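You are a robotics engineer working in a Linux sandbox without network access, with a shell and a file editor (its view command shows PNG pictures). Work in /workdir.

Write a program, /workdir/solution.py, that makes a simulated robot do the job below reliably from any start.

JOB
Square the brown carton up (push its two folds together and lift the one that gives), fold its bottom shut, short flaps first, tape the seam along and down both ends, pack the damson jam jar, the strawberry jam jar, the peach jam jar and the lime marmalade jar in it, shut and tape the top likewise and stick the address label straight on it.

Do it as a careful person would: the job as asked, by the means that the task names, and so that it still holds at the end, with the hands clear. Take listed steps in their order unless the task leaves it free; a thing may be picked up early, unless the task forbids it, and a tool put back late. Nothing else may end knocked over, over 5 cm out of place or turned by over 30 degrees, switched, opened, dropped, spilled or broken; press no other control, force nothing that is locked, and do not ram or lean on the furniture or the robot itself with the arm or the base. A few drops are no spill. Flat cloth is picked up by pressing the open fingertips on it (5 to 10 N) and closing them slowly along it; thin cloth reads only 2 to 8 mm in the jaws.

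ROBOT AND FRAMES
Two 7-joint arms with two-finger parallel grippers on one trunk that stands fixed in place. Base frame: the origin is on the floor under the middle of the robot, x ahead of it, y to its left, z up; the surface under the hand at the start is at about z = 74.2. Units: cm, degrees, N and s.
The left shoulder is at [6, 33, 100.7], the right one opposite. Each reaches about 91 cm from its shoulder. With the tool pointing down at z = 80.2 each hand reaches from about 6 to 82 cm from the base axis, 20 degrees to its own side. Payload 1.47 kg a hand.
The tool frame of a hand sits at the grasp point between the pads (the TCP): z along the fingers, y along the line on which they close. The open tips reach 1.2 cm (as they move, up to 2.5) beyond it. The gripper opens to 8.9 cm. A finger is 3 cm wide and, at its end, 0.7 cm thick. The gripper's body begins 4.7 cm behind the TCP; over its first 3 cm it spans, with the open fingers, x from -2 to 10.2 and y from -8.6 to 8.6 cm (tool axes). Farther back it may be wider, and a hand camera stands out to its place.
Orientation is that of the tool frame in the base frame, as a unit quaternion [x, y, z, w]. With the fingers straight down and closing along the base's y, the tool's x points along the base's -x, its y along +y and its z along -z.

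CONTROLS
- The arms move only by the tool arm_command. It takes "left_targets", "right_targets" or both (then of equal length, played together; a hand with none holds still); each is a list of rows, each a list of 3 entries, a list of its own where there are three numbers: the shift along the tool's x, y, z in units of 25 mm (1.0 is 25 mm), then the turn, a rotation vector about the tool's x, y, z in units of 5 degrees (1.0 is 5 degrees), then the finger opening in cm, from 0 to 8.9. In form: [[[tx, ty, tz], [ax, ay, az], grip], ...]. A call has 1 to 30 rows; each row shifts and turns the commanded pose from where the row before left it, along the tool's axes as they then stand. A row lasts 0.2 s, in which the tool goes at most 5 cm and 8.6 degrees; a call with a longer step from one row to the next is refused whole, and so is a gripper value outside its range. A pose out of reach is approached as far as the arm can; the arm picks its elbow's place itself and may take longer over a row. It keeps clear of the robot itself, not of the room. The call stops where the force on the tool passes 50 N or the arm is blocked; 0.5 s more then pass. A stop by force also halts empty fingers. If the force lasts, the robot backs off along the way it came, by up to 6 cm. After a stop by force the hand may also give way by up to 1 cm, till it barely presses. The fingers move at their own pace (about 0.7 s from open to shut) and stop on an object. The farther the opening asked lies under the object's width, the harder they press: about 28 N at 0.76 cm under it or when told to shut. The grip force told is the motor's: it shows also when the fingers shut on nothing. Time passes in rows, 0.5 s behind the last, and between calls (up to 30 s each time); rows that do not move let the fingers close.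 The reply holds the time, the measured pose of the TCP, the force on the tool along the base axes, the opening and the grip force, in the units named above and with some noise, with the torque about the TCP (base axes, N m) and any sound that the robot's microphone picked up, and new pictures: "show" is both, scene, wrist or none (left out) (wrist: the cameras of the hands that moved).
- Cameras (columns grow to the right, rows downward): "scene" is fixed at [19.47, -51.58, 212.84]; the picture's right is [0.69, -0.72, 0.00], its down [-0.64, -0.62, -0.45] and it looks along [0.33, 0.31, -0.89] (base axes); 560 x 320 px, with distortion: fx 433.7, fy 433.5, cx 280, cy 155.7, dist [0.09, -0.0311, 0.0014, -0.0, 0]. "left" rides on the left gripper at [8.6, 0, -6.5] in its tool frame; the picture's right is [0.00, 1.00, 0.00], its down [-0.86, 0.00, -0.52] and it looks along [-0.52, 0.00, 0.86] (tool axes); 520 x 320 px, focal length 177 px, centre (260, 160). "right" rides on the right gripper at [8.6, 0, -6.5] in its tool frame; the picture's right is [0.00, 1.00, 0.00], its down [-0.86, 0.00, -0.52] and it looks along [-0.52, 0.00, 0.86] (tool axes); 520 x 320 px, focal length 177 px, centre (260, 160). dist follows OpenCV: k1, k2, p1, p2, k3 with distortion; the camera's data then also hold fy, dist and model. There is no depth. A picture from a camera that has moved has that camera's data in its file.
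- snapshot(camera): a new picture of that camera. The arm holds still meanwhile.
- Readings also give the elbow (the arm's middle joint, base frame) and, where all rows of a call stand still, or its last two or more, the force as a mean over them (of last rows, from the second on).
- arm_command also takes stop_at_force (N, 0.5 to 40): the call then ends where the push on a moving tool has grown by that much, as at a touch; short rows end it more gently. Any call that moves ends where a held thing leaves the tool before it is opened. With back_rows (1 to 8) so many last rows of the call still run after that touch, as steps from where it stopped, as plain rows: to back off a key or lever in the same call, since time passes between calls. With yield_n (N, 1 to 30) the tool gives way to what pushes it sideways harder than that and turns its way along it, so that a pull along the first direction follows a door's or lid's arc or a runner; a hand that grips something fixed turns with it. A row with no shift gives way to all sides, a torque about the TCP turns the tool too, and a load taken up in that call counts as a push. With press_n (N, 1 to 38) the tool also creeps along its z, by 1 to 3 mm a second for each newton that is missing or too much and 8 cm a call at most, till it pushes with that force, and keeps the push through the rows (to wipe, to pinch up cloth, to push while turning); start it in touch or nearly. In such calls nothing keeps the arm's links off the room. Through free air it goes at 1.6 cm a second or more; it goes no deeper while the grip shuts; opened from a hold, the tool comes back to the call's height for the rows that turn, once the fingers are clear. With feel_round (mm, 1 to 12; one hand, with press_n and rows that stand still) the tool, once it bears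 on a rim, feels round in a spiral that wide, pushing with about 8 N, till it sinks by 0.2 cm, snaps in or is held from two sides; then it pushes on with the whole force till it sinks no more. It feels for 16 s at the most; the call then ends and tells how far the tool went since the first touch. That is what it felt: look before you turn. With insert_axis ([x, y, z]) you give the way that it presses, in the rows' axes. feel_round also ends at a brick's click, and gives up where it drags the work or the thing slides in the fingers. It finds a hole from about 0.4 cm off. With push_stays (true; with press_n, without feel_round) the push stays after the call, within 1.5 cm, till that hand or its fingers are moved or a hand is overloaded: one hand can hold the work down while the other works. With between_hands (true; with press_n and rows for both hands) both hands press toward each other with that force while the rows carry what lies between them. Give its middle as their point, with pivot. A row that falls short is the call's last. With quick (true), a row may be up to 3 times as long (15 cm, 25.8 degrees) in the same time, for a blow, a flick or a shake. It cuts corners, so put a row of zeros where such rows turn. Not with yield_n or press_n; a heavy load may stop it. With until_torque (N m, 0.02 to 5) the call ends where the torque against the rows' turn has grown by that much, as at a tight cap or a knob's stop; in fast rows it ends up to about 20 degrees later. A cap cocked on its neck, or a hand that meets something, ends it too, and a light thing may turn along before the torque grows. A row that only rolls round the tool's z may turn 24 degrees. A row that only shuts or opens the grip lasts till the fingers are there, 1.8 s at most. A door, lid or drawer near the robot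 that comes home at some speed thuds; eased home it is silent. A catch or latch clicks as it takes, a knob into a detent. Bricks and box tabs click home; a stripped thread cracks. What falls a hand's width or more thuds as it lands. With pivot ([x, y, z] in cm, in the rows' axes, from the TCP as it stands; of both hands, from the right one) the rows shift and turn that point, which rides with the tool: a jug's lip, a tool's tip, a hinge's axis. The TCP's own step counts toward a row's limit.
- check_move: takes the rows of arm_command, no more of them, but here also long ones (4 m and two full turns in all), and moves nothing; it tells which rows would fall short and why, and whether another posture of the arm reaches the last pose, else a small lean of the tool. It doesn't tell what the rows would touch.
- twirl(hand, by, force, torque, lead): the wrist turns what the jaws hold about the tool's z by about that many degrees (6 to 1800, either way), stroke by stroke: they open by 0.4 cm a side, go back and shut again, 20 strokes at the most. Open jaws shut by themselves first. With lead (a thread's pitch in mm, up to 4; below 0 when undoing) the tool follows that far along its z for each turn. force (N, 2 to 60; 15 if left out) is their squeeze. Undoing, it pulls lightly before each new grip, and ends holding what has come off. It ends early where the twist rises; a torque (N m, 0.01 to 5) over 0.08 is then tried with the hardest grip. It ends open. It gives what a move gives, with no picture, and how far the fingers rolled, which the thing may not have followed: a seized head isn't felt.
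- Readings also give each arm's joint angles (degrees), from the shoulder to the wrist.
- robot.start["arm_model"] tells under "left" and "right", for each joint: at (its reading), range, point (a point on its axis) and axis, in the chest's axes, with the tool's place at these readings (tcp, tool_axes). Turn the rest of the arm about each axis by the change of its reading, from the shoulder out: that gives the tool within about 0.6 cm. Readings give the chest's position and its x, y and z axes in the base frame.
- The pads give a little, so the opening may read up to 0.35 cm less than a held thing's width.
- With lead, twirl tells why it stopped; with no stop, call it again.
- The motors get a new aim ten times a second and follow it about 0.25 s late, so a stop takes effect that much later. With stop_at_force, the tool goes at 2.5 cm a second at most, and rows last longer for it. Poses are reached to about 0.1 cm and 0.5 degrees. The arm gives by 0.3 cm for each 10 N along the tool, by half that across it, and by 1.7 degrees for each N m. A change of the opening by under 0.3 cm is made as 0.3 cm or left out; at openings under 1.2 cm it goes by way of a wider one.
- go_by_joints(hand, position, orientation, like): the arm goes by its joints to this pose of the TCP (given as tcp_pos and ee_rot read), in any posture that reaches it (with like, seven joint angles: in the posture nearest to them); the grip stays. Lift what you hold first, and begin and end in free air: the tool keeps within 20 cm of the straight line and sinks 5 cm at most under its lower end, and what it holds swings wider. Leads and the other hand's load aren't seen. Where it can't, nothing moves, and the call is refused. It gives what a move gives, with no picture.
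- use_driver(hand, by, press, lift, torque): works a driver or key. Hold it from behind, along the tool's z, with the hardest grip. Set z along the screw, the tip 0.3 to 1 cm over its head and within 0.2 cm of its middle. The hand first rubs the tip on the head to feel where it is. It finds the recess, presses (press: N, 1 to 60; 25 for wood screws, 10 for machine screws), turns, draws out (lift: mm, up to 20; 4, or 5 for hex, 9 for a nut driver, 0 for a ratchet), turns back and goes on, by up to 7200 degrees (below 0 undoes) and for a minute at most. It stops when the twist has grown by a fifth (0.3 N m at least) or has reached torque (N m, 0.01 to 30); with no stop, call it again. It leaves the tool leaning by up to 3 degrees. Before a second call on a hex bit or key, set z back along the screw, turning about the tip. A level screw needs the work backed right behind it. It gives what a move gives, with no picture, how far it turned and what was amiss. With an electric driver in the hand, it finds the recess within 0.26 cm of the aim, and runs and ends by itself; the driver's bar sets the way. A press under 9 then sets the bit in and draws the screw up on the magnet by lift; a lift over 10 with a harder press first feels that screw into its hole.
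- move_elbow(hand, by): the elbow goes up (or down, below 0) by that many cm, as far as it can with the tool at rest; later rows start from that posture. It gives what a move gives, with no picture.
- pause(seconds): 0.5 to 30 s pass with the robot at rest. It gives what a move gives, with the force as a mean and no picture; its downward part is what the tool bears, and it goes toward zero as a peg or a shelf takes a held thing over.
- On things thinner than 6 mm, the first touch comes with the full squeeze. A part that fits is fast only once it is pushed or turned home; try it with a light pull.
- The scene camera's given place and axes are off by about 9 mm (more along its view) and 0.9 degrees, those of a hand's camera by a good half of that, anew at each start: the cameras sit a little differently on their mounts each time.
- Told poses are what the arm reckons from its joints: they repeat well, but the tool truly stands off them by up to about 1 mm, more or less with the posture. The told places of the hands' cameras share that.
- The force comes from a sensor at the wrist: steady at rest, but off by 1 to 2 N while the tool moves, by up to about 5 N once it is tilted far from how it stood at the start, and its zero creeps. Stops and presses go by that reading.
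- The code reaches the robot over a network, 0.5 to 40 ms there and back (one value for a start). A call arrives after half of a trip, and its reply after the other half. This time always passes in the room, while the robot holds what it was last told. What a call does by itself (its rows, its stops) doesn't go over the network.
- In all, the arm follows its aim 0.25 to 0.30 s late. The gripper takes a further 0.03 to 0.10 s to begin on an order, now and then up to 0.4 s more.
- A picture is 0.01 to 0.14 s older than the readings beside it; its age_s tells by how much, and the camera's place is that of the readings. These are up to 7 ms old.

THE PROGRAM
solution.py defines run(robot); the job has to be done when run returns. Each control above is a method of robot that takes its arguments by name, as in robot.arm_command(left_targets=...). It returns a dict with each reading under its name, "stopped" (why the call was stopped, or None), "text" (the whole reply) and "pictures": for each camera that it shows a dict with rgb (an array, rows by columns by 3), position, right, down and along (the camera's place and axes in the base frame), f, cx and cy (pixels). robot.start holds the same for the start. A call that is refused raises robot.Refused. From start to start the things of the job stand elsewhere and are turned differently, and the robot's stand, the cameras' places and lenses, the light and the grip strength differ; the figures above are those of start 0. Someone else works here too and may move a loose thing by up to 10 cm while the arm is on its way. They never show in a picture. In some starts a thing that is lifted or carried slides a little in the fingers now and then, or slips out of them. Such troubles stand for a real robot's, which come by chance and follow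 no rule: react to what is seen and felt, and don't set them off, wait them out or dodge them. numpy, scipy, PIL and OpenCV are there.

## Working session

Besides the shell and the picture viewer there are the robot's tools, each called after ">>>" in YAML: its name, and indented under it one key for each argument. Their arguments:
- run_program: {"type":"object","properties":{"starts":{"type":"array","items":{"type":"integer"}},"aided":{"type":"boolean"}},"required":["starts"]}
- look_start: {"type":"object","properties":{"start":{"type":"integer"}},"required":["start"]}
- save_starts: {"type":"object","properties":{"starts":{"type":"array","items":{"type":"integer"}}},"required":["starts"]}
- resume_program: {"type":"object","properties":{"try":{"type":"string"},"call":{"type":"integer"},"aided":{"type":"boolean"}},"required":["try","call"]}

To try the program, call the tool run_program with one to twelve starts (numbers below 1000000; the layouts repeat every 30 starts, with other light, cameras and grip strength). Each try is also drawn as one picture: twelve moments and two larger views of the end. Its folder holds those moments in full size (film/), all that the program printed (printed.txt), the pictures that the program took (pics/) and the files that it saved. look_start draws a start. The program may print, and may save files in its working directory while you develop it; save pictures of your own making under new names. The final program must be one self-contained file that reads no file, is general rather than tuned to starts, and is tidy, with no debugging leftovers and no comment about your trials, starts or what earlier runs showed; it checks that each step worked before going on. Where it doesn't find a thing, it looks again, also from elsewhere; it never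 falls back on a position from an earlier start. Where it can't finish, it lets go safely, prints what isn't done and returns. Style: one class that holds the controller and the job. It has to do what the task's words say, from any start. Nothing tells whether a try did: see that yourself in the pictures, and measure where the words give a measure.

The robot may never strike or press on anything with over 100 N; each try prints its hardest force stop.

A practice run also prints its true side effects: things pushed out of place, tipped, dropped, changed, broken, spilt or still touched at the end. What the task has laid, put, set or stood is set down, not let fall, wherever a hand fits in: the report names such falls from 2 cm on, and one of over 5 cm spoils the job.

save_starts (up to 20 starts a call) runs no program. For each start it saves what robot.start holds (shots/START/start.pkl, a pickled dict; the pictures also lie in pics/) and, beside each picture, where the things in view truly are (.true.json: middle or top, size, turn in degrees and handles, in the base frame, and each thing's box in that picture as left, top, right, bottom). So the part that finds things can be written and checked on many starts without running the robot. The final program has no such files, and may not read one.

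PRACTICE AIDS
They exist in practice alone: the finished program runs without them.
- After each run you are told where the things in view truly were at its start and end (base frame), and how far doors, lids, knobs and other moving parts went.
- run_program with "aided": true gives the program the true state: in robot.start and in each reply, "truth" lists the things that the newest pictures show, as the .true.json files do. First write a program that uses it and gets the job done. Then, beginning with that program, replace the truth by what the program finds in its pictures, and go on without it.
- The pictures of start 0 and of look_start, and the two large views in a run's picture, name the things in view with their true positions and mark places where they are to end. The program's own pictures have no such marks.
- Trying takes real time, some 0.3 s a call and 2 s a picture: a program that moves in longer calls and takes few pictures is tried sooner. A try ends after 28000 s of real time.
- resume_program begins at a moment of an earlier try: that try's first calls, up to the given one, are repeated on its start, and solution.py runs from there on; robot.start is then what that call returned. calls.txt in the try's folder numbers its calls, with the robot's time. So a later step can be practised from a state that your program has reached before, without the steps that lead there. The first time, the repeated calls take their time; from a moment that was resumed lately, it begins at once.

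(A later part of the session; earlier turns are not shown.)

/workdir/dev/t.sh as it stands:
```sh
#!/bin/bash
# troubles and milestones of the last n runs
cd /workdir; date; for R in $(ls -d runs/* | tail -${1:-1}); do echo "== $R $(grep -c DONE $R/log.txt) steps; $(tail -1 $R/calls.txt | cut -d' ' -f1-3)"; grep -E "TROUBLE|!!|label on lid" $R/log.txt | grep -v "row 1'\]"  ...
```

>>> run_program:
  starts: [123,125,135,121,41,46]
  aided: true

```text
start 123: the program ran to its end; ended at 1076 s after 565 calls; force stops 0; side effects: none; picture: runs/074_start123/film.png
truly, at the start (base frame, cm): brown carton middle [65.1, -14.5, 74.4], turned -72.0 degrees; damson jam jar middle [44.9, 10.2, 77.1], turned -85.0 degrees; brown carton inside top [61.3, -15.7, 81.5], turned -72.0 degrees; strawberry jam jar middle [56.1, 5.8, 77.1], turned 152.0 degrees; peach jam jar middle [57.3, 18.6, 77.1], turned 33.0 degrees; lime marmalade jar middle [47.4, 21.1, 77.1], turned 178.0 degrees; address label middle [68.4, 7.0, 81.5], turned -92.0 degrees; brown carton left bottom flap middle [56.8, -14.0, 75.0], turned to 0.0 degrees (shut 90.0, open 0.0); brown carton front bottom flap middle [57.4, -17.0, 74.4], turned to 0.0 degrees (shut 90.0, open 0.0); brown carton left wall middle [64.2, -11.7, 75.0], turned to 2.0 degrees (shut 90.0, open 0.0); brown carton back bottom flap middle [61.6, -30.3, 75.3], turned to 0.0 degrees (shut 90.0, open 0.0); brown carton left top flap middle [71.6, -9.3, 75.0], turned to 0.0 degrees (shut 90.0, open 0.0); brown carton back wall middle [69.3, -27.9, 75.3], turned to 178.0 degrees (shut 90.0, open 0.0); label feeder middle [71.0, 7.0, 77.7], turned -92.0 degrees; brown carton front top flap middle [72.9, -12.1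, 74.4], turned to 0.0 degrees (shut 90.0, open 0.0); brown carton back top flap middle [77.1, -25.4, 75.3], turned to 0.0 degrees (shut 90.0, open 0.0)
truly, at the end (base frame, cm): brown carton middle [65.4, -14.3, 78.9], turned -40.0 degrees; address label middle [60.6, -19.5, 83.7], turned -130.0 degrees; brown carton back top flap middle [58.5, -22.7, 83.5], turned to 90.0 degrees (shut 90.0, open 0.0); brown carton back wall middle [56.2, -25.4, 78.9], turned to 90.8 degrees (shut 90.0, open 0.0); brown carton left top flap middle [55.8, -15.6, 83.1], turned to 89.7 degrees (shut 90.0, open 0.0); brown carton right top flap middle [65.8, -24.2, 83.1], turned to 89.7 degrees (shut 90.0, open 0.0); brown carton front top flap middle [63.1, -17.1, 83.5], turned to 90.0 degrees (shut 90.0, open 0.0); brown carton left wall middle [53.0, -13.3, 78.9], turned to 89.2 degrees (shut 90.0, open 0.0)
truly, parts that move: brown carton left bottom flap turns from 90 (shut) to 0 (open) degrees: 0 at the start, 0 to 103.2 on the way, 89.7 at the end; brown carton front bottom flap turns from 90 (shut) to 0 (open) degrees: 0 at the start, -0.1 to 90.3 on the way, 90 at the end; brown carton left wall turns from 90 (shut) to 0 (open) degrees: 2 at the start, 2 to 135 on the way, 89.2 at the end; brown carton back bottom flap turns from 90 (shut) to 0 (open) degrees: 0 at the start, -0.1 to 90.3 on the way, 90 at the end; brown carton left top flap turns from 90 (shut) to 0 (open) degrees: 0 at the start, -3.4 to 90.1 on the way, 89.7 at the end; brown carton back wall turns from 90 (shut) to 0 (open) degrees: 178 at the start, 45 to 178 on the way, 90.8 at the end; brown carton front top flap turns from 90 (shut) to 0 (open) degrees: 0 at the start, -63.3 to 90.3 on the way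, 90 at the end; brown carton back top flap turns from 90 (shut) to 0 (open) degrees: 0 at the start, -60 to 90.3 on the way, 90 at the end

start 125: the program ran to its end; ended at 1071 s after 556 calls; force stops 0; side effects: none; picture: runs/074_start125/film.png
truly, at the start (base frame, cm): brown carton middle [53.8, -22.1, 74.4], turned -109.0 degrees; damson jam jar middle [48.6, 3.6, 77.1], turned 7.0 degrees; brown carton inside top [50.1, -20.8, 81.5], turned -109.0 degrees; strawberry jam jar middle [41.1, -1.0, 77.1], turned 173.0 degrees; peach jam jar middle [56.1, 2.2, 77.1], turned 96.0 degrees; lime marmalade jar middle [47.7, 16.9, 77.1], turned 26.0 degrees; address label middle [66.0, 3.0, 81.5], turned -90.0 degrees; brown carton back bottom flap middle [41.6, -32.7, 75.3], turned to 0.0 degrees (shut 90.0, open 0.0); brown carton front bottom flap middle [46.2, -19.5, 74.4], turned to 0.0 degrees (shut 90.0, open 0.0); brown carton left bottom flap middle [47.5, -16.8, 75.0], turned to 0.0 degrees (shut 90.0, open 0.0); brown carton back wall middle [49.3, -35.4, 75.3], turned to 178.0 degrees (shut 90.0, open 0.0); brown carton left wall middle [54.8, -19.3, 75.0], turned to 2.0 degrees (shut 90.0, open 0.0); brown carton back top flap middle [56.9, -38.0, 75.3], turned to 0.0 degrees (shut 90.0, open 0.0); brown carton left top flap middle [62.2, -21.8, 75.0], turned to 0.0 degrees (shut 90.0, open 0.0); brown carton front top flap middle [61.5, -24.8, 74.4], turned to 0.0 degrees (shut 90.0, open 0.0); label feeder middle [68.6, 3.0, 77.7], turned -90.0 degrees
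truly, at the end (base frame, cm): brown carton middle [64.0, -16.1, 78.9], turned -41.0 degrees; address label middle [59.1, -21.4, 83.7], turned -133.0 degrees; brown carton back top flap middle [57.1, -24.5, 83.5], turned to 90.0 degrees (shut 90.0, open 0.0); brown carton left top flap middle [54.4, -17.3, 83.1], turned to 89.7 degrees (shut 90.0, open 0.0); brown carton back wall middle [54.8, -27.2, 78.9], turned to 91.0 degrees (shut 90.0, open 0.0); brown carton right top flap middle [64.4, -26.0, 83.1], turned to 89.7 degrees (shut 90.0, open 0.0); brown carton front top flap middle [61.7, -18.8, 83.5], turned to 90.0 degrees (shut 90.0, open 0.0); brown carton left wall middle [51.7, -15.0, 78.9], turned to 89.0 degrees (shut 90.0, open 0.0)
truly, parts that move: brown carton back bottom flap turns from 90 (shut) to 0 (open) degrees: 0 at the start, 0 to 90.3 on the way, 90 at the end; brown carton front bottom flap turns from 90 (shut) to 0 (open) degrees: 0 at the start, -0.1 to 90.3 on the way, 90 at the end; brown carton left bottom flap turns from 90 (shut) to 0 (open) degrees: 0 at the start, 0 to 102.2 on the way, 89.7 at the end; brown carton back wall turns from 90 (shut) to 0 (open) degrees: 178 at the start, 45 to 178 on the way, 91 at the end; brown carton left wall turns from 90 (shut) to 0 (open) degrees: 2 at the start, 2 to 135 on the way, 89 at the end; brown carton back top flap turns from 90 (shut) to 0 (open) degrees: 0 at the start, -60.4 to 90.3 on the way, 90 at the end; brown carton left top flap turns from 90 (shut) to 0 (open) degrees: 0 at the start, -2.8 to 90 on the way, 89.7 at the end; brown carton front top flap turns from 90 (shut) to 0 (open) degrees: 0 at the start, -62.6 to 90.3 on the way, 90 at the end

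start 135: the program ran to its end; ended at 1067 s after 556 calls; force stops 0; side effects: none; picture: runs/074_start135/film.png
truly, at the start (base frame, cm): brown carton middle [63.9, -28.6, 74.4], turned -107.0 degrees; damson jam jar middle [63.6, 12.1, 77.1], turned 109.0 degrees; brown carton inside top [60.1, -27.4, 81.5], turned -107.0 degrees; strawberry jam jar middle [51.0, 5.3, 77.1], turned -60.0 degrees; peach jam jar middle [51.8, -3.2, 77.1], turned 100.0 degrees; lime marmalade jar middle [60.0, 0.5, 77.1], turned 9.0 degrees; address label middle [73.8, -1.8, 81.5], turned -82.0 degrees; brown carton left bottom flap middle [57.4, -23.4, 75.0], turned to 0.0 degrees (shut 90.0, open 0.0); brown carton front bottom flap middle [56.2, -26.2, 74.4], turned to 0.0 degrees (shut 90.0, open 0.0); brown carton back bottom flap middle [52.0, -39.5, 75.3], turned to 0.0 degrees (shut 90.0, open 0.0); brown carton left wall middle [64.8, -25.7, 75.0], turned to 2.0 degrees (shut 90.0, open 0.0); brown carton back wall middle [59.7, -42.0, 75.3], turned to 178.0 degrees (shut 90.0, open 0.0); brown carton left top flap middle [72.2, -28.1, 75.0], turned to 0.0 degrees (shut 90.0, open 0.0); brown carton front top flap middle [71.7, -31.1, 74.4], turned to 0.0 degrees (shut 90.0, open 0.0); brown carton back top flap middle [67.5, -44.4, 75.3], turned to 0.0 degrees (shut 90.0, open 0.0); label feeder middle [76.4, -1.4, 77.7], turned -82.0 degrees
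truly, at the end (base frame, cm): brown carton middle [66.9, -20.5, 78.9], turned -47.0 degrees; address label middle [61.5, -25.2, 83.7], turned -136.0 degrees; brown carton back top flap middle [59.1, -28.0, 83.5], turned to 90.0 degrees (shut 90.0, open 0.0); brown carton left top flap middle [57.1, -20.7, 83.1], turned to 89.7 degrees (shut 90.0, open 0.0); brown carton back wall middle [56.5, -30.4, 78.9], turned to 90.2 degrees (shut 90.0, open 0.0); brown carton right top flap middle [66.2, -30.3, 83.1], turned to 89.7 degrees (shut 90.0, open 0.0); brown carton front top flap middle [64.3, -23.0, 83.5], turned to 90.0 degrees (shut 90.0, open 0.0); brown carton left wall middle [54.7, -18.1, 78.9], turned to 89.8 degrees (shut 90.0, open 0.0); brown carton right wall middle [68.7, -32.9, 78.9], turned to 89.8 degrees (shut 90.0, open 0.0)
truly, parts that move: brown carton left bottom flap turns from 90 (shut) to 0 (open) degrees: 0 at the start, 0 to 100.6 on the way, 89.7 at the end; brown carton front bottom flap turns from 90 (shut) to 0 (open) degrees: 0 at the start, 0 to 90.3 on the way, 90 at the end; brown carton back bottom flap turns from 90 (shut) to 0 (open) degrees: 0 at the start, 0 to 90.3 on the way, 90 at the end; brown carton left wall turns from 90 (shut) to 0 (open) degrees: 2 at the start, 2 to 135 on the way, 89.8 at the end; brown carton back wall turns from 90 (shut) to 0 (open) degrees: 178 at the start, 45 to 178 on the way, 90.2 at the end; brown carton left top flap turns from 90 (shut) to 0 (open) degrees: 0 at the start, -4.1 to 90 on the way, 89.7 at the end; brown carton front top flap turns from 90 (shut) to 0 (open) degrees: 0 at the start, -62.2 to 90.3 on the way, 90 at the end; brown carton back top flap turns from 90 (shut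) to 0 (open) degrees: 0 at the start, -62 to 90.3 on the way, 90 at the end

start 121: the program ran to its end; ended at 1067 s after 564 calls; force stops 0; side effects: none; picture: runs/074_start121/film.png
truly, at the start (base frame, cm): brown carton middle [55.0, -16.0, 74.4], turned -90.0 degrees; damson jam jar middle [42.0, 15.0, 77.1], turned 100.0 degrees; brown carton inside top [51.0, -16.0, 81.5], turned -90.0 degrees; strawberry jam jar middle [50.8, 21.0, 77.1], turned 45.0 degrees; peach jam jar middle [43.5, 6.2, 77.1], turned -52.0 degrees; lime marmalade jar middle [57.2, 4.9, 77.1], turned -112.0 degrees; address label middle [66.0, 8.0, 81.5], turned -90.0 degrees; label feeder middle [68.6, 8.0, 77.7], turned -90.0 degrees; brown carton left bottom flap middle [47.3, -13.0, 75.0], turned to 0.0 degrees (shut 90.0, open 0.0); brown carton front bottom flap middle [46.9, -16.0, 74.4], turned to 0.0 degrees (shut 90.0, open 0.0); brown carton back bottom flap middle [46.9, -30.0, 75.3], turned to 0.0 degrees (shut 90.0, open 0.0); brown carton left wall middle [55.0, -13.0, 75.0], turned to 2.0 degrees (shut 90.0, open 0.0); brown carton back wall middle [55.0, -30.0, 75.3], turned to 178.0 degrees (shut 90.0, open 0.0); brown carton left top flap middle [62.7, -13.0, 75.0], turned to 0.0 degrees (shut 90.0, open 0.0); brown carton front top flap middle [63.1, -16.0, 74.4], turned to 0.0 degrees (shut 90.0, open 0.0)
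truly, at the end (base frame, cm): brown carton middle [64.1, -10.9, 78.9], turned -38.0 degrees; address label middle [59.4, -16.6, 83.7], turned -128.0 degrees; brown carton back top flap middle [57.7, -19.7, 83.5], turned to 90.0 degrees (shut 90.0, open 0.0); brown carton back wall middle [55.5, -22.5, 78.9], turned to 91.6 degrees (shut 90.0, open 0.0); brown carton right top flap middle [64.9, -20.9, 83.1], turned to 89.7 degrees (shut 90.0, open 0.0); brown carton left top flap middle [54.7, -12.5, 83.1], turned to 89.7 degrees (shut 90.0, open 0.0); brown carton front top flap middle [61.9, -13.7, 83.5], turned to 90.0 degrees (shut 90.0, open 0.0); red tape gun middle [58.5, -53.1, 76.9], turned 4.0 degrees; brown carton left wall middle [51.8, -10.4, 78.9], turned to 88.4 degrees (shut 90.0, open 0.0)
truly, parts that move: brown carton left bottom flap turns from 90 (shut) to 0 (open) degrees: 0 at the start, 0 to 101 on the way, 89.7 at the end; brown carton front bottom flap turns from 90 (shut) to 0 (open) degrees: 0 at the start, -0.1 to 90.3 on the way, 90 at the end; brown carton back bottom flap turns from 90 (shut) to 0 (open) degrees: 0 at the start, -0.9 to 90.3 on the way, 90 at the end; brown carton left wall turns from 90 (shut) to 0 (open) degrees: 2 at the start, 2 to 135 on the way, 88.4 at the end; brown carton back wall turns from 90 (shut) to 0 (open) degrees: 178 at the start, 45 to 178 on the way, 91.6 at the end; brown carton left top flap turns from 90 (shut) to 0 (open) degrees: 0 at the start, -2.8 to 90 on the way, 89.7 at the end; brown carton front top flap turns from 90 (shut) to 0 (open) degrees: 0 at the start, -62 to 90.3 on the way, 90 at the end; brown carton back top flap turns from 90 (shut) to 0 (open) degrees: 0 at the start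, -61.5 to 90.3 on the way, 90 at the end

start 41: the program ran to its end; ended at 1132 s after 597 calls; force stops 0; side effects: none; picture: runs/074_start41/film.png
truly, at the start (base frame, cm): brown carton middle [69.3, -24.0, 74.4], turned -77.0 degrees; damson jam jar middle [58.6, -0.4, 77.1], turned 26.0 degrees; brown carton inside top [65.5, -24.9, 81.5], turned -77.0 degrees; strawberry jam jar middle [60.3, 17.1, 77.1], turned 13.0 degrees; peach jam jar middle [71.0, 18.0, 77.1], turned -95.0 degrees; lime marmalade jar middle [58.6, 8.1, 77.1], turned 110.0 degrees; address label middle [71.2, 2.6, 81.5], turned -87.0 degrees; brown carton left bottom flap middle [61.1, -22.8, 75.0], turned to 0.0 degrees (shut 90.0, open 0.0); brown carton front bottom flap middle [61.4, -25.9, 74.4], turned to 0.0 degrees (shut 90.0, open 0.0); brown carton left wall middle [68.6, -21.1, 75.0], turned to 2.0 degrees (shut 90.0, open 0.0); brown carton back bottom flap middle [64.6, -39.5, 75.3], turned to 0.0 degrees (shut 90.0, open 0.0)
truly, at the end (base frame, cm): brown carton middle [68.5, -14.7, 78.9], turned -41.0 degrees; address label middle [63.5, -20.3, 83.7], turned -131.0 degrees; brown carton back top flap middle [61.3, -22.7, 83.5], turned to 90.0 degrees (shut 90.0, open 0.0); brown carton back wall middle [58.9, -25.4, 78.9], turned to 89.6 degrees (shut 90.0, open 0.0); brown carton left top flap middle [58.7, -15.7, 83.1], turned to 89.7 degrees (shut 90.0, open 0.0); brown carton right top flap middle [68.7, -24.4, 83.1], turned to 89.7 degrees (shut 90.0, open 0.0); brown carton front top flap middle [66.1, -17.4, 83.5], turned to 90.0 degrees (shut 90.0, open 0.0); brown carton left wall middle [56.0, -13.4, 78.9], turned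 to 90.4 degrees (shut 90.0, open 0.0); brown carton right wall middle [71.4, -26.8, 78.9], turned to 90.4 degrees (shut 90.0, open 0.0)
truly, parts that move: brown carton left bottom flap turns from 90 (shut) to 0 (open) degrees: 0 at the start, 0 to 99.2 on the way, 89.7 at the end; brown carton front bottom flap turns from 90 (shut) to 0 (open) degrees: 0 at the start, -0.2 to 90.3 on the way, 90 at the end; brown carton left wall turns from 90 (shut) to 0 (open) degrees: 2 at the start, 2 to 134.7 on the way, 90.4 at the end; brown carton back bottom flap turns from 90 (shut) to 0 (open) degrees: 0 at the start, -0.1 to 90.3 on the way, 90 at the end; brown carton left top flap turns from 90 (shut) to 0 (open) degrees: 0 at the start, -2.9 to 90 on the way, 89.7 at the end; brown carton front top flap turns from 90 (shut) to 0 (open) degrees: 0 at the start, -62.3 to 90.3 on the way, 90 at the end; brown carton back wall turns from 90 (shut) to 0 (open) degrees: 178 at the start, 45.3 to 178 on the way, 89.6 at the end; brown carton back top flap turns from 90 (shut) to 0 (open) degrees: 0 at the start, -60.5 to 90.3 on the way, 90 at the end

start 46: the program ran to its end; ended at 1096 s after 578 calls; force stops 0; side effects: none; picture: runs/074_start46/film.png
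truly, at the start (base frame, cm): damson jam jar middle [53.1, 16.0, 77.1], turned -105.0 degrees; brown carton inside top [57.6, -20.1, 81.5], turned -90.0 degrees; strawberry jam jar middle [52.6, 4.3, 77.1], turned 130.0 degrees; peach jam jar middle [65.0, 18.1, 77.1], turned 14.0 degrees; lime marmalade jar middle [63.2, 5.2, 77.1], turned 116.0 degrees; address label middle [75.2, 8.2, 81.5], turned -85.0 degrees; brown carton left bottom flap middle [53.8, -17.0, 75.0], turned to 0.0 degrees (shut 90.0, open 0.0); brown carton front bottom flap middle [53.4, -20.0, 74.4], turned to 0.0 degrees (shut 90.0, open 0.0); brown carton left wall middle [61.6, -17.1, 75.0], turned to 2.0 degrees (shut 90.0, open 0.0); brown carton back bottom flap middle [53.3, -34.0, 75.3], turned to 0.0 degrees (shut 90.0, open 0.0); brown carton back wall middle [61.5, -34.1, 75.3], turned to 178.0 degrees (shut 90.0, open 0.0); brown carton left top flap middle [69.3, -17.1, 75.0], turned to 0.0 degrees (shut 90.0, open 0.0); brown carton front top flap middle [69.7, -20.2, 74.4], turned to 0.0 degrees (shut 90.0, open 0.0); brown carton back top flap middle [69.6, -34.1, 75.3], turned to 0.0 degrees (shut 90.0, open 0.0)
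truly, at the end (base frame, cm): brown carton middle [65.9, -14.9, 78.9], turned -42.0 degrees; address label middle [60.8, -20.4, 83.7], turned -132.0 degrees; brown carton back top flap middle [58.9, -23.2, 83.5], turned to 90.0 degrees (shut 90.0, open 0.0); brown carton back wall middle [56.6, -25.9, 78.9], turned to 91.2 degrees (shut 90.0, open 0.0); brown carton left top flap middle [56.3, -16.0, 83.1], turned to 89.7 degrees (shut 90.0, open 0.0); brown carton front top flap middle [63.5, -17.6, 83.5], turned to 90.0 degrees (shut 90.0, open 0.0); brown carton left wall middle [53.6, -13.6, 78.9], turned to 88.8 degrees (shut 90.0, open 0.0)
truly, parts that move: brown carton left bottom flap turns from 90 (shut) to 0 (open) degrees: 0 at the start, 0 to 101.5 on the way, 89.7 at the end; brown carton front bottom flap turns from 90 (shut) to 0 (open) degrees: 0 at the start, -0.3 to 90.3 on the way, 90 at the end; brown carton left wall turns from 90 (shut) to 0 (open) degrees: 2 at the start, 2 to 135 on the way, 88.8 at the end; brown carton back bottom flap turns from 90 (shut) to 0 (open) degrees: 0 at the start, -1.3 to 90.3 on the way, 90 at the end; brown carton back wall turns from 90 (shut) to 0 (open) degrees: 178 at the start, 45 to 178 on the way, 91.2 at the end; brown carton left top flap turns from 90 (shut) to 0 (open) degrees: 0 at the start, -2.8 to 90 on the way, 89.7 at the end; brown carton front top flap turns from 90 (shut) to 0 (open) degrees: 0 at the start, -62.6 to 90.3 on the way, 90 at the end; brown carton back top flap turns from 90 (shut) to 0 (open) degrees: 0 at the start, -61.7 to 90.3 on the way, 90 at the end
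```

```bash
cd /workdir; dev/t.sh 6 170 8; for r in runs/074*; do echo $r; grep -E " elbow |down near wall| tape \[" $r/log.txt | sed -E 's/ L\[[^R]*R\[[^ ]* F[^ ]* w[0-9.]*//' | cut -c1-170; done
```

```text
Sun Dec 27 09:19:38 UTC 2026
== runs/074_start121 13 steps; 563 1066.7 s
  !! 473 go_by_joints the robot refused a move (it found no way there; nothing moved)
559 label on lid [-0.35 -0.14] -0.42
== runs/074_start123 13 steps; 564 1075.7 s
  !! 483 go_by_joints the robot refused a move (it found no way there; nothing moved)
560 label on lid [-0.32  0.14] 0.41
== runs/074_start125 13 steps; 555 1070.8 s
  !! 472 go_by_joints the robot refused a move (it found no way there; nothing moved)
551 label on lid [-0.36  0.06] -2.44
== runs/074_start135 13 steps; 555 1066.9 s
  !! 475 go_by_joints the robot refused a move (it found no way there; nothing moved)
551 label on lid [-0.29  0.08] 0.68
== runs/074_start41 13 steps; 596 1131.6 s
335 TROUBLE the fingers missed the peach jam jar
  !! 511 go_by_joints the robot refused a move (it found no way there; nothing moved)
592 label on lid [-0.   -0.26] -0.45
== runs/074_start46 13 steps; 577 1095.8 s
  !! 150  ['left hand : row 14 (row 14: the arm is stretched; short by 0.7 cm and 0.0 degrees)'] [[14, 78, 80, 24, 142, -48, -150], [-13, -12, 19, 123, 51, 30, 93]]
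  !! 497 go_by_joints the robot refused a move (it found no way there; nothing moved)
573 label on lid [-0.26 -0.26] -0.44
runs/074_start121
130 elbow [-20.   18.9  15.   79.9  37.1  57.7 107.2] [36.37 29.31 22.18 15.03  7.88  0.74]
175 down near wall [-16,-38,81,158,57,-19,120] roller[-11.8,0.0,-5.5]
200 tape [0.38 0.39 0.37 0.38 0.38 0.4  0.4 ]
204 tape [0.36 0.34 0.35]
208 tape [0.46 0.47 0.47]
412 elbow [-16.4  19.1  15.2  89.3  41.1  48.2 101.8] [ 15.23   8.23   1.25  -5.71 -19.45 -26.19 -32.79 -39.18]
459 down near wall [24,21,47,149,62,-70,95] roller[-11.7,0.1,-5.5]
491 tape [0.38 0.38 0.4  0.38 0.37 0.38 0.39]
495 tape [0.31 0.31 0.3 ]
499 tape [0.47 0.47 0.46]
runs/074_start123
133 elbow [-16.4  22.1  10.2  75.8  39.8  59.8 105.6] [24.58 17.4  10.19  2.96 -4.25]
178 down near wall [-15,-35,78,159,53,-21,120] roller[-11.6,0.2,-5.4]
203 tape [0.36 0.36 0.35 0.34 0.34 0.35 0.35]
207 tape [0.4 0.4 0.4]
211 tape [0.5  0.49 0.49]
423 elbow [-16.8  19.6  10.2  88.9  45.7  50.7  97.4] [-17.63 -24.46 -31.17 -37.7  -43.97 -49.82]
469 down near wall [63,11,2,156,56,-59,109] roller[-11.7,0.2,-5.3]
501 tape [0.34 0.35 0.35 0.34 0.33 0.33 0.35]
505 tape [0.43 0.44 0.44]
509 tape [0.49 0.47 0.47]
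runs/074_start125
136 elbow [-23.1  16.   15.5  83.6  37.4  57.4 106.9] [29.7  22.61 15.52  8.45]
180 down near wall [-17,-48,81,159,56,-9,125] roller[-11.7,0.1,-5.4]
205 tape [0.34 0.34 0.33 0.33 0.32 0.32 0.33]
209 tape [0.36 0.36 0.36]
213 tape [0.46 0.46 0.47]
412 elbow [-23.2  16.9  16.1  92.1  41.3  50.2 100.1] [  9.13   2.2   -4.69 -11.54 -18.32 -25.02 -31.61]
458 down near wall [7,25,62,152,63,-77,93] roller[-11.6,0.1,-5.5]
490 tape [0.33 0.33 0.34 0.33 0.31 0.3  0.33]
494 tape [0.43 0.39 0.39]
498 tape [0.48 0.46 0.46]
runs/074_start135
139 elbow [-22.1  20.6   8.7  77.4  40.8  60.  104.4] [30.28 23.14 15.94  8.73  1.52]
185 down near wall [-14,-22,72,160,60,-33,107] roller[-11.5,0.1,-5.3]
210 tape [0.41 0.41 0.41 0.41 0.42 0.42 0.42]
214 tape [0.32 0.31 0.34]
218 tape [0.48 0.47 0.47]
413 elbow [-20.7  18.4   8.8  90.6  44.8  48.9  99.5] [  8.75   1.76  -5.2  -12.12 -18.98 -32.41 -38.88 -45.06 -50.8 ]
461 down near wall [41,14,20,151,61,-62,103] roller[-11.7,0.3,-5.3]
493 tape [0.4  0.4  0.4  0.4  0.4  0.4  0.42]
497 tape [0.34 0.36 0.36]
501 tape [0.46 0.47 0.48]
runs/074_start41
132 elbow [-16.8  23.6   5.8  73.6  42.7  59.1 104.9] [ 27.4   20.26  13.04   5.8   -1.46  -8.7  -15.91 -23.06]
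181 down near wall [-29,-34,82,158,41,-23,129] roller[-12.0,0.2,-5.4]
206 tape [0.44 0.43 0.43 0.43 0.43 0.43 0.43]
210 tape [0.27 0.26 0.27]
214 tape [0.51 0.51 0.5 ]
449 elbow [-13.9  23.6   6.8  83.6  46.7  50.1  99. ] [-34.85 -41.29 -47.37 -52.94 -57.83]
497 down near wall [36,18,26,148,57,-63,100] roller[-11.9,0.2,-5.4]
529 tape [0.42 0.42 0.43 0.43 0.43 0.43 0.44]
533 tape [0.3  0.31 0.3 ]
537 tape [0.51 0.5  0.5 ]
runs/074_start46
129 elbow [-15.3  21.8   7.1  75.3  40.5  60.7 105.5] [28.71 21.56 14.35  7.11 -0.13]
179 down near wall [-17,-26,79,158,57,-29,113] roller[-11.6,0.3,-5.4]
204 tape [0.46 0.45 0.44 0.42 0.43 0.41 0.4 ]
208 tape [0.26 0.27 0.28]
212 tape [0.54 0.53 0.53]
438 elbow [-14.1  19.3   7.3  88.7  43.8  49.8 100.4] [ 14.32   7.3    0.28  -6.71 -13.66 -20.55 -27.36 -34.03 -40.5 ]
483 down near wall [34,16,32,151,62,-65,99] roller[-11.7,0.1,-5.5]
515 tape [0.45 0.43 0.42 0.41 0.41 0.38 0.37]
519 tape [0.28 0.27 0.28]
523 tape [0.52 0.48 0.49]
```

View /workdir/runs/074_start135/film.png

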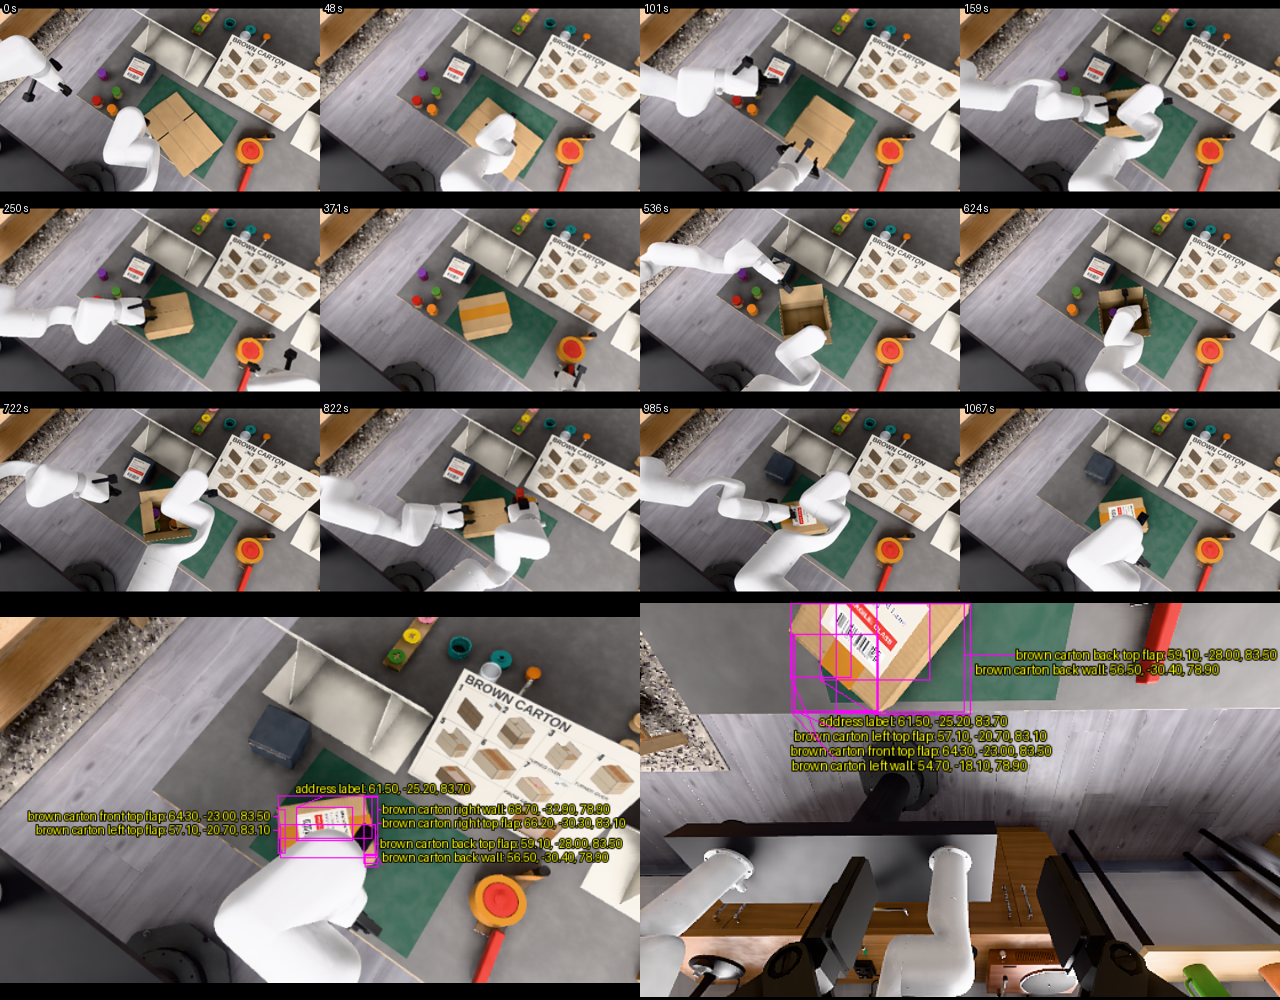

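>>> run_program:
  starts: [152,154,156,157,158,160,162,164,167,168,169,178]
  aided: true

```text
start 152: the program ran to its end; ended at 1133 s after 593 calls; force stops 0; side effects: none; picture: runs/075_start152/film.png
truly, at the start (base frame, cm): damson jam jar middle [56.5, 10.7, 77.1], turned 14.0 degrees; brown carton inside top [64.8, -12.7, 81.5], turned -97.0 degrees; strawberry jam jar middle [57.6, 2.0, 77.1], turned -173.0 degrees; peach jam jar middle [63.5, 21.4, 77.1], turned 78.0 degrees; lime marmalade jar middle [64.8, 1.8, 77.1], turned 9.0 degrees; address label middle [76.0, 8.0, 81.5], turned -90.0 degrees; brown carton back bottom flap middle [59.1, -26.2, 75.3], turned to 0.0 degrees (shut 90.0, open 0.0); brown carton back wall middle [67.1, -27.1, 75.3], turned to 178.0 degrees (shut 90.0, open 0.0); brown carton front bottom flap middle [60.7, -12.3, 74.4], turned to 0.0 degrees (shut 90.0, open 0.0); brown carton left bottom flap middle [61.4, -9.3, 75.0], turned to 0.0 degrees (shut 90.0, open 0.0); brown carton back top flap middle [75.2, -28.0, 75.3], turned to 0.0 degrees (shut 90.0, open 0.0); brown carton left wall middle [69.1, -10.2, 75.0], turned to 2.0 degrees (shut 90.0, open 0.0); brown carton front top flap middle [76.8, -14.1, 74.4], turned to 0.0 degrees (shut 90.0, open 0.0); brown carton left top flap middle [76.8, -11.1, 75.0], turned to 0.0 degrees (shut 90.0, open 0.0); red tape gun middle [67.1, -54.2, 76.9], turned 9.0 degrees; label feeder middle [78.6, 8.0, 77.7], turned -90.0 degrees
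truly, at the end (base frame, cm): brown carton middle [66.3, -14.0, 78.9], turned -41.0 degrees; address label middle [61.3, -19.6, 83.7], turned -131.0 degrees; brown carton back top flap middle [59.4, -22.3, 83.5], turned to 90.0 degrees (shut 90.0, open 0.0); brown carton back wall middle [57.0, -25.0, 78.9], turned to 91.2 degrees (shut 90.0, open 0.0); brown carton left top flap middle [56.7, -15.1, 83.1], turned to 89.7 degrees (shut 90.0, open 0.0); brown carton front top flap middle [64.0, -16.7, 83.5], turned to 90.0 degrees (shut 90.0, open 0.0); brown carton left wall middle [54.0, -12.8, 78.9], turned to 88.8 degrees (shut 90.0, open 0.0)
truly, parts that move: brown carton back bottom flap turns from 90 (shut) to 0 (open) degrees: 0 at the start, -0.2 to 90.3 on the way, 90 at the end; brown carton back wall turns from 90 (shut) to 0 (open) degrees: 178 at the start, 45 to 178 on the way, 91.2 at the end; brown carton front bottom flap turns from 90 (shut) to 0 (open) degrees: 0 at the start, 0 to 90.3 on the way, 90 at the end; brown carton left bottom flap turns from 90 (shut) to 0 (open) degrees: 0 at the start, 0 to 101.3 on the way, 89.7 at the end; brown carton back top flap turns from 90 (shut) to 0 (open) degrees: 0 at the start, -61.5 to 90.3 on the way, 90 at the end; brown carton left wall turns from 90 (shut) to 0 (open) degrees: 2 at the start, 2 to 135 on the way, 88.8 at the end; brown carton front top flap turns from 90 (shut) to 0 (open) degrees: 0 at the start, -62.6 to 90.3 on the way, 90 at the end; brown carton left top flap turns from 90 (shut) to 0 (open) degrees: 0 at the start, -2.6 to 90 on the way, 89.7 at the end

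start 154: the program ran to its end; ended at 1084 s after 568 calls; force stops 0; side effects: none; picture: runs/075_start154/film.png
truly, at the start (base frame, cm): brown carton middle [65.1, -14.0, 74.4], turned -75.0 degrees; damson jam jar middle [53.7, 23.4, 77.1], turned 154.0 degrees; brown carton inside top [61.3, -15.1, 81.5], turned -75.0 degrees; strawberry jam jar middle [52.5, 13.9, 77.1], turned -89.0 degrees; peach jam jar middle [61.1, 10.5, 77.1], turned 37.0 degrees; lime marmalade jar middle [66.8, 24.0, 77.1], turned 21.0 degrees; address label middle [71.0, 13.0, 81.5], turned -90.0 degrees; brown carton left bottom flap middle [56.8, -13.1, 75.0], turned to 0.0 degrees (shut 90.0, open 0.0); brown carton front bottom flap middle [57.2, -16.1, 74.4], turned to 0.0 degrees (shut 90.0, open 0.0); brown carton back bottom flap middle [60.9, -29.6, 75.3], turned to 0.0 degrees (shut 90.0, open 0.0); brown carton left wall middle [64.3, -11.1, 75.0], turned to 2.0 degrees (shut 90.0, open 0.0); brown carton back wall middle [68.7, -27.5, 75.3], turned to 178.0 degrees (shut 90.0, open 0.0); brown carton left top flap middle [71.8, -9.1, 75.0], turned to 0.0 degrees (shut 90.0, open 0.0); brown carton front top flap middle [72.9, -11.9, 74.4], turned to 0.0 degrees (shut 90.0, open 0.0); brown carton back top flap middle [76.6, -25.4, 75.3], turned to 0.0 degrees (shut 90.0, open 0.0); label feeder middle [73.6, 13.0, 77.7], turned -90.0 degrees
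truly, at the end (base frame, cm): brown carton middle [65.6, -12.9, 78.9], turned -38.0 degrees; address label middle [61.2, -18.4, 83.7], turned -127.0 degrees; brown carton back top flap middle [59.2, -21.7, 83.5], turned to 90.0 degrees (shut 90.0, open 0.0); brown carton back wall middle [57.0, -24.5, 78.9], turned to 91.5 degrees (shut 90.0, open 0.0); brown carton left top flap middle [56.1, -14.6, 83.1], turned to 89.7 degrees (shut 90.0, open 0.0); brown carton right top flap middle [66.5, -22.9, 83.1], turned to 89.8 degrees (shut 90.0, open 0.0); brown carton front top flap middle [63.4, -15.8, 83.5], turned to 90.1 degrees (shut 90.0, open 0.0); brown carton left wall middle [53.3, -12.5, 78.9], turned to 88.5 degrees (shut 90.0, open 0.0); brown carton right wall middle [69.4, -25.0, 78.9], turned to 88.5 degrees (shut 90.0, open 0.0); red tape gun middle [64.1, -51.1, 76.9], turned 4.0 degrees
truly, parts that move: brown carton left bottom flap turns from 90 (shut) to 0 (open) degrees: 0 at the start, 0 to 104.6 on the way, 89.7 at the end; brown carton front bottom flap turns from 90 (shut) to 0 (open) degrees: 0 at the start, 0 to 90.3 on the way, 90 at the end; brown carton back bottom flap turns from 90 (shut) to 0 (open) degrees: 0 at the start, 0 to 90.3 on the way, 90 at the end; brown carton left wall turns from 90 (shut) to 0 (open) degrees: 2 at the start, 2 to 135 on the way, 88.5 at the end; brown carton back wall turns from 90 (shut) to 0 (open) degrees: 178 at the start, 45 to 178 on the way, 91.5 at the end; brown carton left top flap turns from 90 (shut) to 0 (open) degrees: 0 at the start, -4.1 to 91.7 on the way, 89.7 at the end; brown carton front top flap turns from 90 (shut) to 0 (open) degrees: 0 at the start, -62.9 to 90.3 on the way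, 90.1 at the end; brown carton back top flap turns from 90 (shut) to 0 (open) degrees: 0 at the start, -62 to 90.3 on the way, 90 at the end

start 156: the program ran to its end; ended at 120 s after 86 calls; force stops 0; side effects: none; picture: runs/075_start156/film.png
truly, at the start (base frame, cm): brown carton middle [60.0, -6.0, 74.4], turned -90.0 degrees; damson jam jar middle [49.4, 29.7, 77.1], turned -132.0 degrees; brown carton inside top [56.0, -6.0, 81.5], turned -90.0 degrees; strawberry jam jar middle [58.9, 31.1, 77.1], turned -117.0 degrees; peach jam jar middle [49.3, 10.7, 77.2], turned 39.0 degrees; lime marmalade jar middle [59.0, 13.5, 77.1], turned -90.0 degrees; address label middle [71.0, 18.0, 81.5], turned -90.0 degrees; brown carton left bottom flap middle [52.3, -3.0, 75.0], turned to 0.0 degrees (shut 90.0, open 0.0); brown carton front bottom flap middle [51.9, -6.0, 74.4], turned to 0.0 degrees (shut 90.0, open 0.0); brown carton back bottom flap middle [51.9, -20.0, 75.3], turned to 0.0 degrees (shut 90.0, open 0.0); brown carton left wall middle [60.0, -3.0, 75.0], turned to 2.0 degrees (shut 90.0, open 0.0); brown carton back wall middle [60.0, -20.0, 75.3], turned to 178.0 degrees (shut 90.0, open 0.0); label feeder middle [73.6, 18.0, 77.7], turned -90.0 degrees; brown carton left top flap middle [67.7, -3.0, 75.0], turned to 0.0 degrees (shut 90.0, open 0.0); brown carton front top flap middle [68.1, -6.0, 74.4], turned to 0.0 degrees (shut 90.0, open 0.0)
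truly, at the end (base frame, cm): brown carton middle [60.0, -6.0, 74.4], turned -90.0 degrees; damson jam jar middle [49.4, 29.7, 77.1], turned -132.0 degrees; brown carton inside top [56.0, -6.0, 81.5], turned -90.0 degrees; strawberry jam jar middle [58.9, 31.1, 77.1], turned -117.0 degrees; peach jam jar middle [49.3, 10.7, 77.2], turned 39.0 degrees; lime marmalade jar middle [59.0, 13.5, 77.1], turned -90.0 degrees; address label middle [71.0, 18.0, 81.5], turned -90.0 degrees; brown carton back bottom flap middle [51.9, -20.0, 75.3], turned to 0.0 degrees (shut 90.0, open 0.0); red tape gun middle [63.4, -43.3, 76.9], turned 5.0 degrees; brown carton back wall middle [60.0, -20.0, 75.3], turned to 178.0 degrees (shut 90.0, open 0.0)
truly, parts that move: brown carton left bottom flap turns from 90 (shut) to 0 (open) degrees: 0 at the start, 0 to 0 on the way, 0 at the end; brown carton front bottom flap turns from 90 (shut) to 0 (open) degrees: 0 at the start, 0 to 0 on the way, 0 at the end; brown carton back bottom flap turns from 90 (shut) to 0 (open) degrees: 0 at the start, 0 to 0 on the way, 0 at the end; brown carton left wall turns from 90 (shut) to 0 (open) degrees: 2 at the start, 2 to 2 on the way, 2 at the end; brown carton back wall turns from 90 (shut) to 0 (open) degrees: 178 at the start, 178 to 178 on the way, 178 at the end; brown carton left top flap turns from 90 (shut) to 0 (open) degrees: 0 at the start, 0 to 0 on the way, 0 at the end; brown carton front top flap turns from 90 (shut) to 0 (open) degrees: 0 at the start, 0 to 0 on the way, 0 at the end; brown carton back top flap turns from 90 (shut) to 0 (open) degrees: 0 at the start, 0 to 0 on the way, 0 at the end
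Stopped because the carton is not to be seen as it should stand. Not done: squaring the carton up, standing it bottom up, shutting and taping its bottom, turning it over, opening it wide, packing the damson jam jar, packing the strawberry jam jar, packing the peach jam jar, packing the lime marmalade jar, shutting and taping its top, sticking the label on.

start 157: the program ran to its end; ended at 1090 s after 575 calls; force stops 0; side effects: none; picture: runs/075_start157/film.png
truly, at the start (base frame, cm): damson jam jar middle [64.0, 18.1, 77.1], turned -179.0 degrees; brown carton inside top [66.9, -14.3, 81.5], turned -107.0 degrees; strawberry jam jar middle [57.2, 6.8, 77.1], turned 48.0 degrees; peach jam jar middle [67.0, 11.0, 77.1], turned 84.0 degrees; lime marmalade jar middle [67.4, 3.1, 77.1], turned 130.0 degrees; address label middle [76.0, 8.0, 81.5], turned -90.0 degrees; brown carton back bottom flap middle [58.8, -26.4, 75.3], turned to 0.0 degrees (shut 90.0, open 0.0); brown carton right bottom flap middle [58.3, -29.4, 74.6], turned to -0.0 degrees (shut 90.0, open 0.0); brown carton front bottom flap middle [62.9, -13.1, 74.4], turned to 0.0 degrees (shut 90.0, open 0.0); brown carton back wall middle [66.6, -28.8, 75.3], turned to 178.0 degrees (shut 90.0, open 0.0); brown carton left bottom flap middle [64.2, -10.3, 75.0], turned to 0.0 degrees (shut 90.0, open 0.0); brown carton left wall middle [71.6, -12.6, 75.0], turned to 2.0 degrees (shut 90.0, open 0.0); brown carton back top flap middle [74.4, -31.2, 75.3], turned to 0.0 degrees (shut 90.0, open 0.0); brown carton front top flap middle [78.5, -17.8, 74.4], turned to 0.0 degrees (shut 90.0, open 0.0); brown carton left top flap middle [79.0, -14.8, 75.0], turned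 to 0.0 degrees (shut 90.0, open 0.0)
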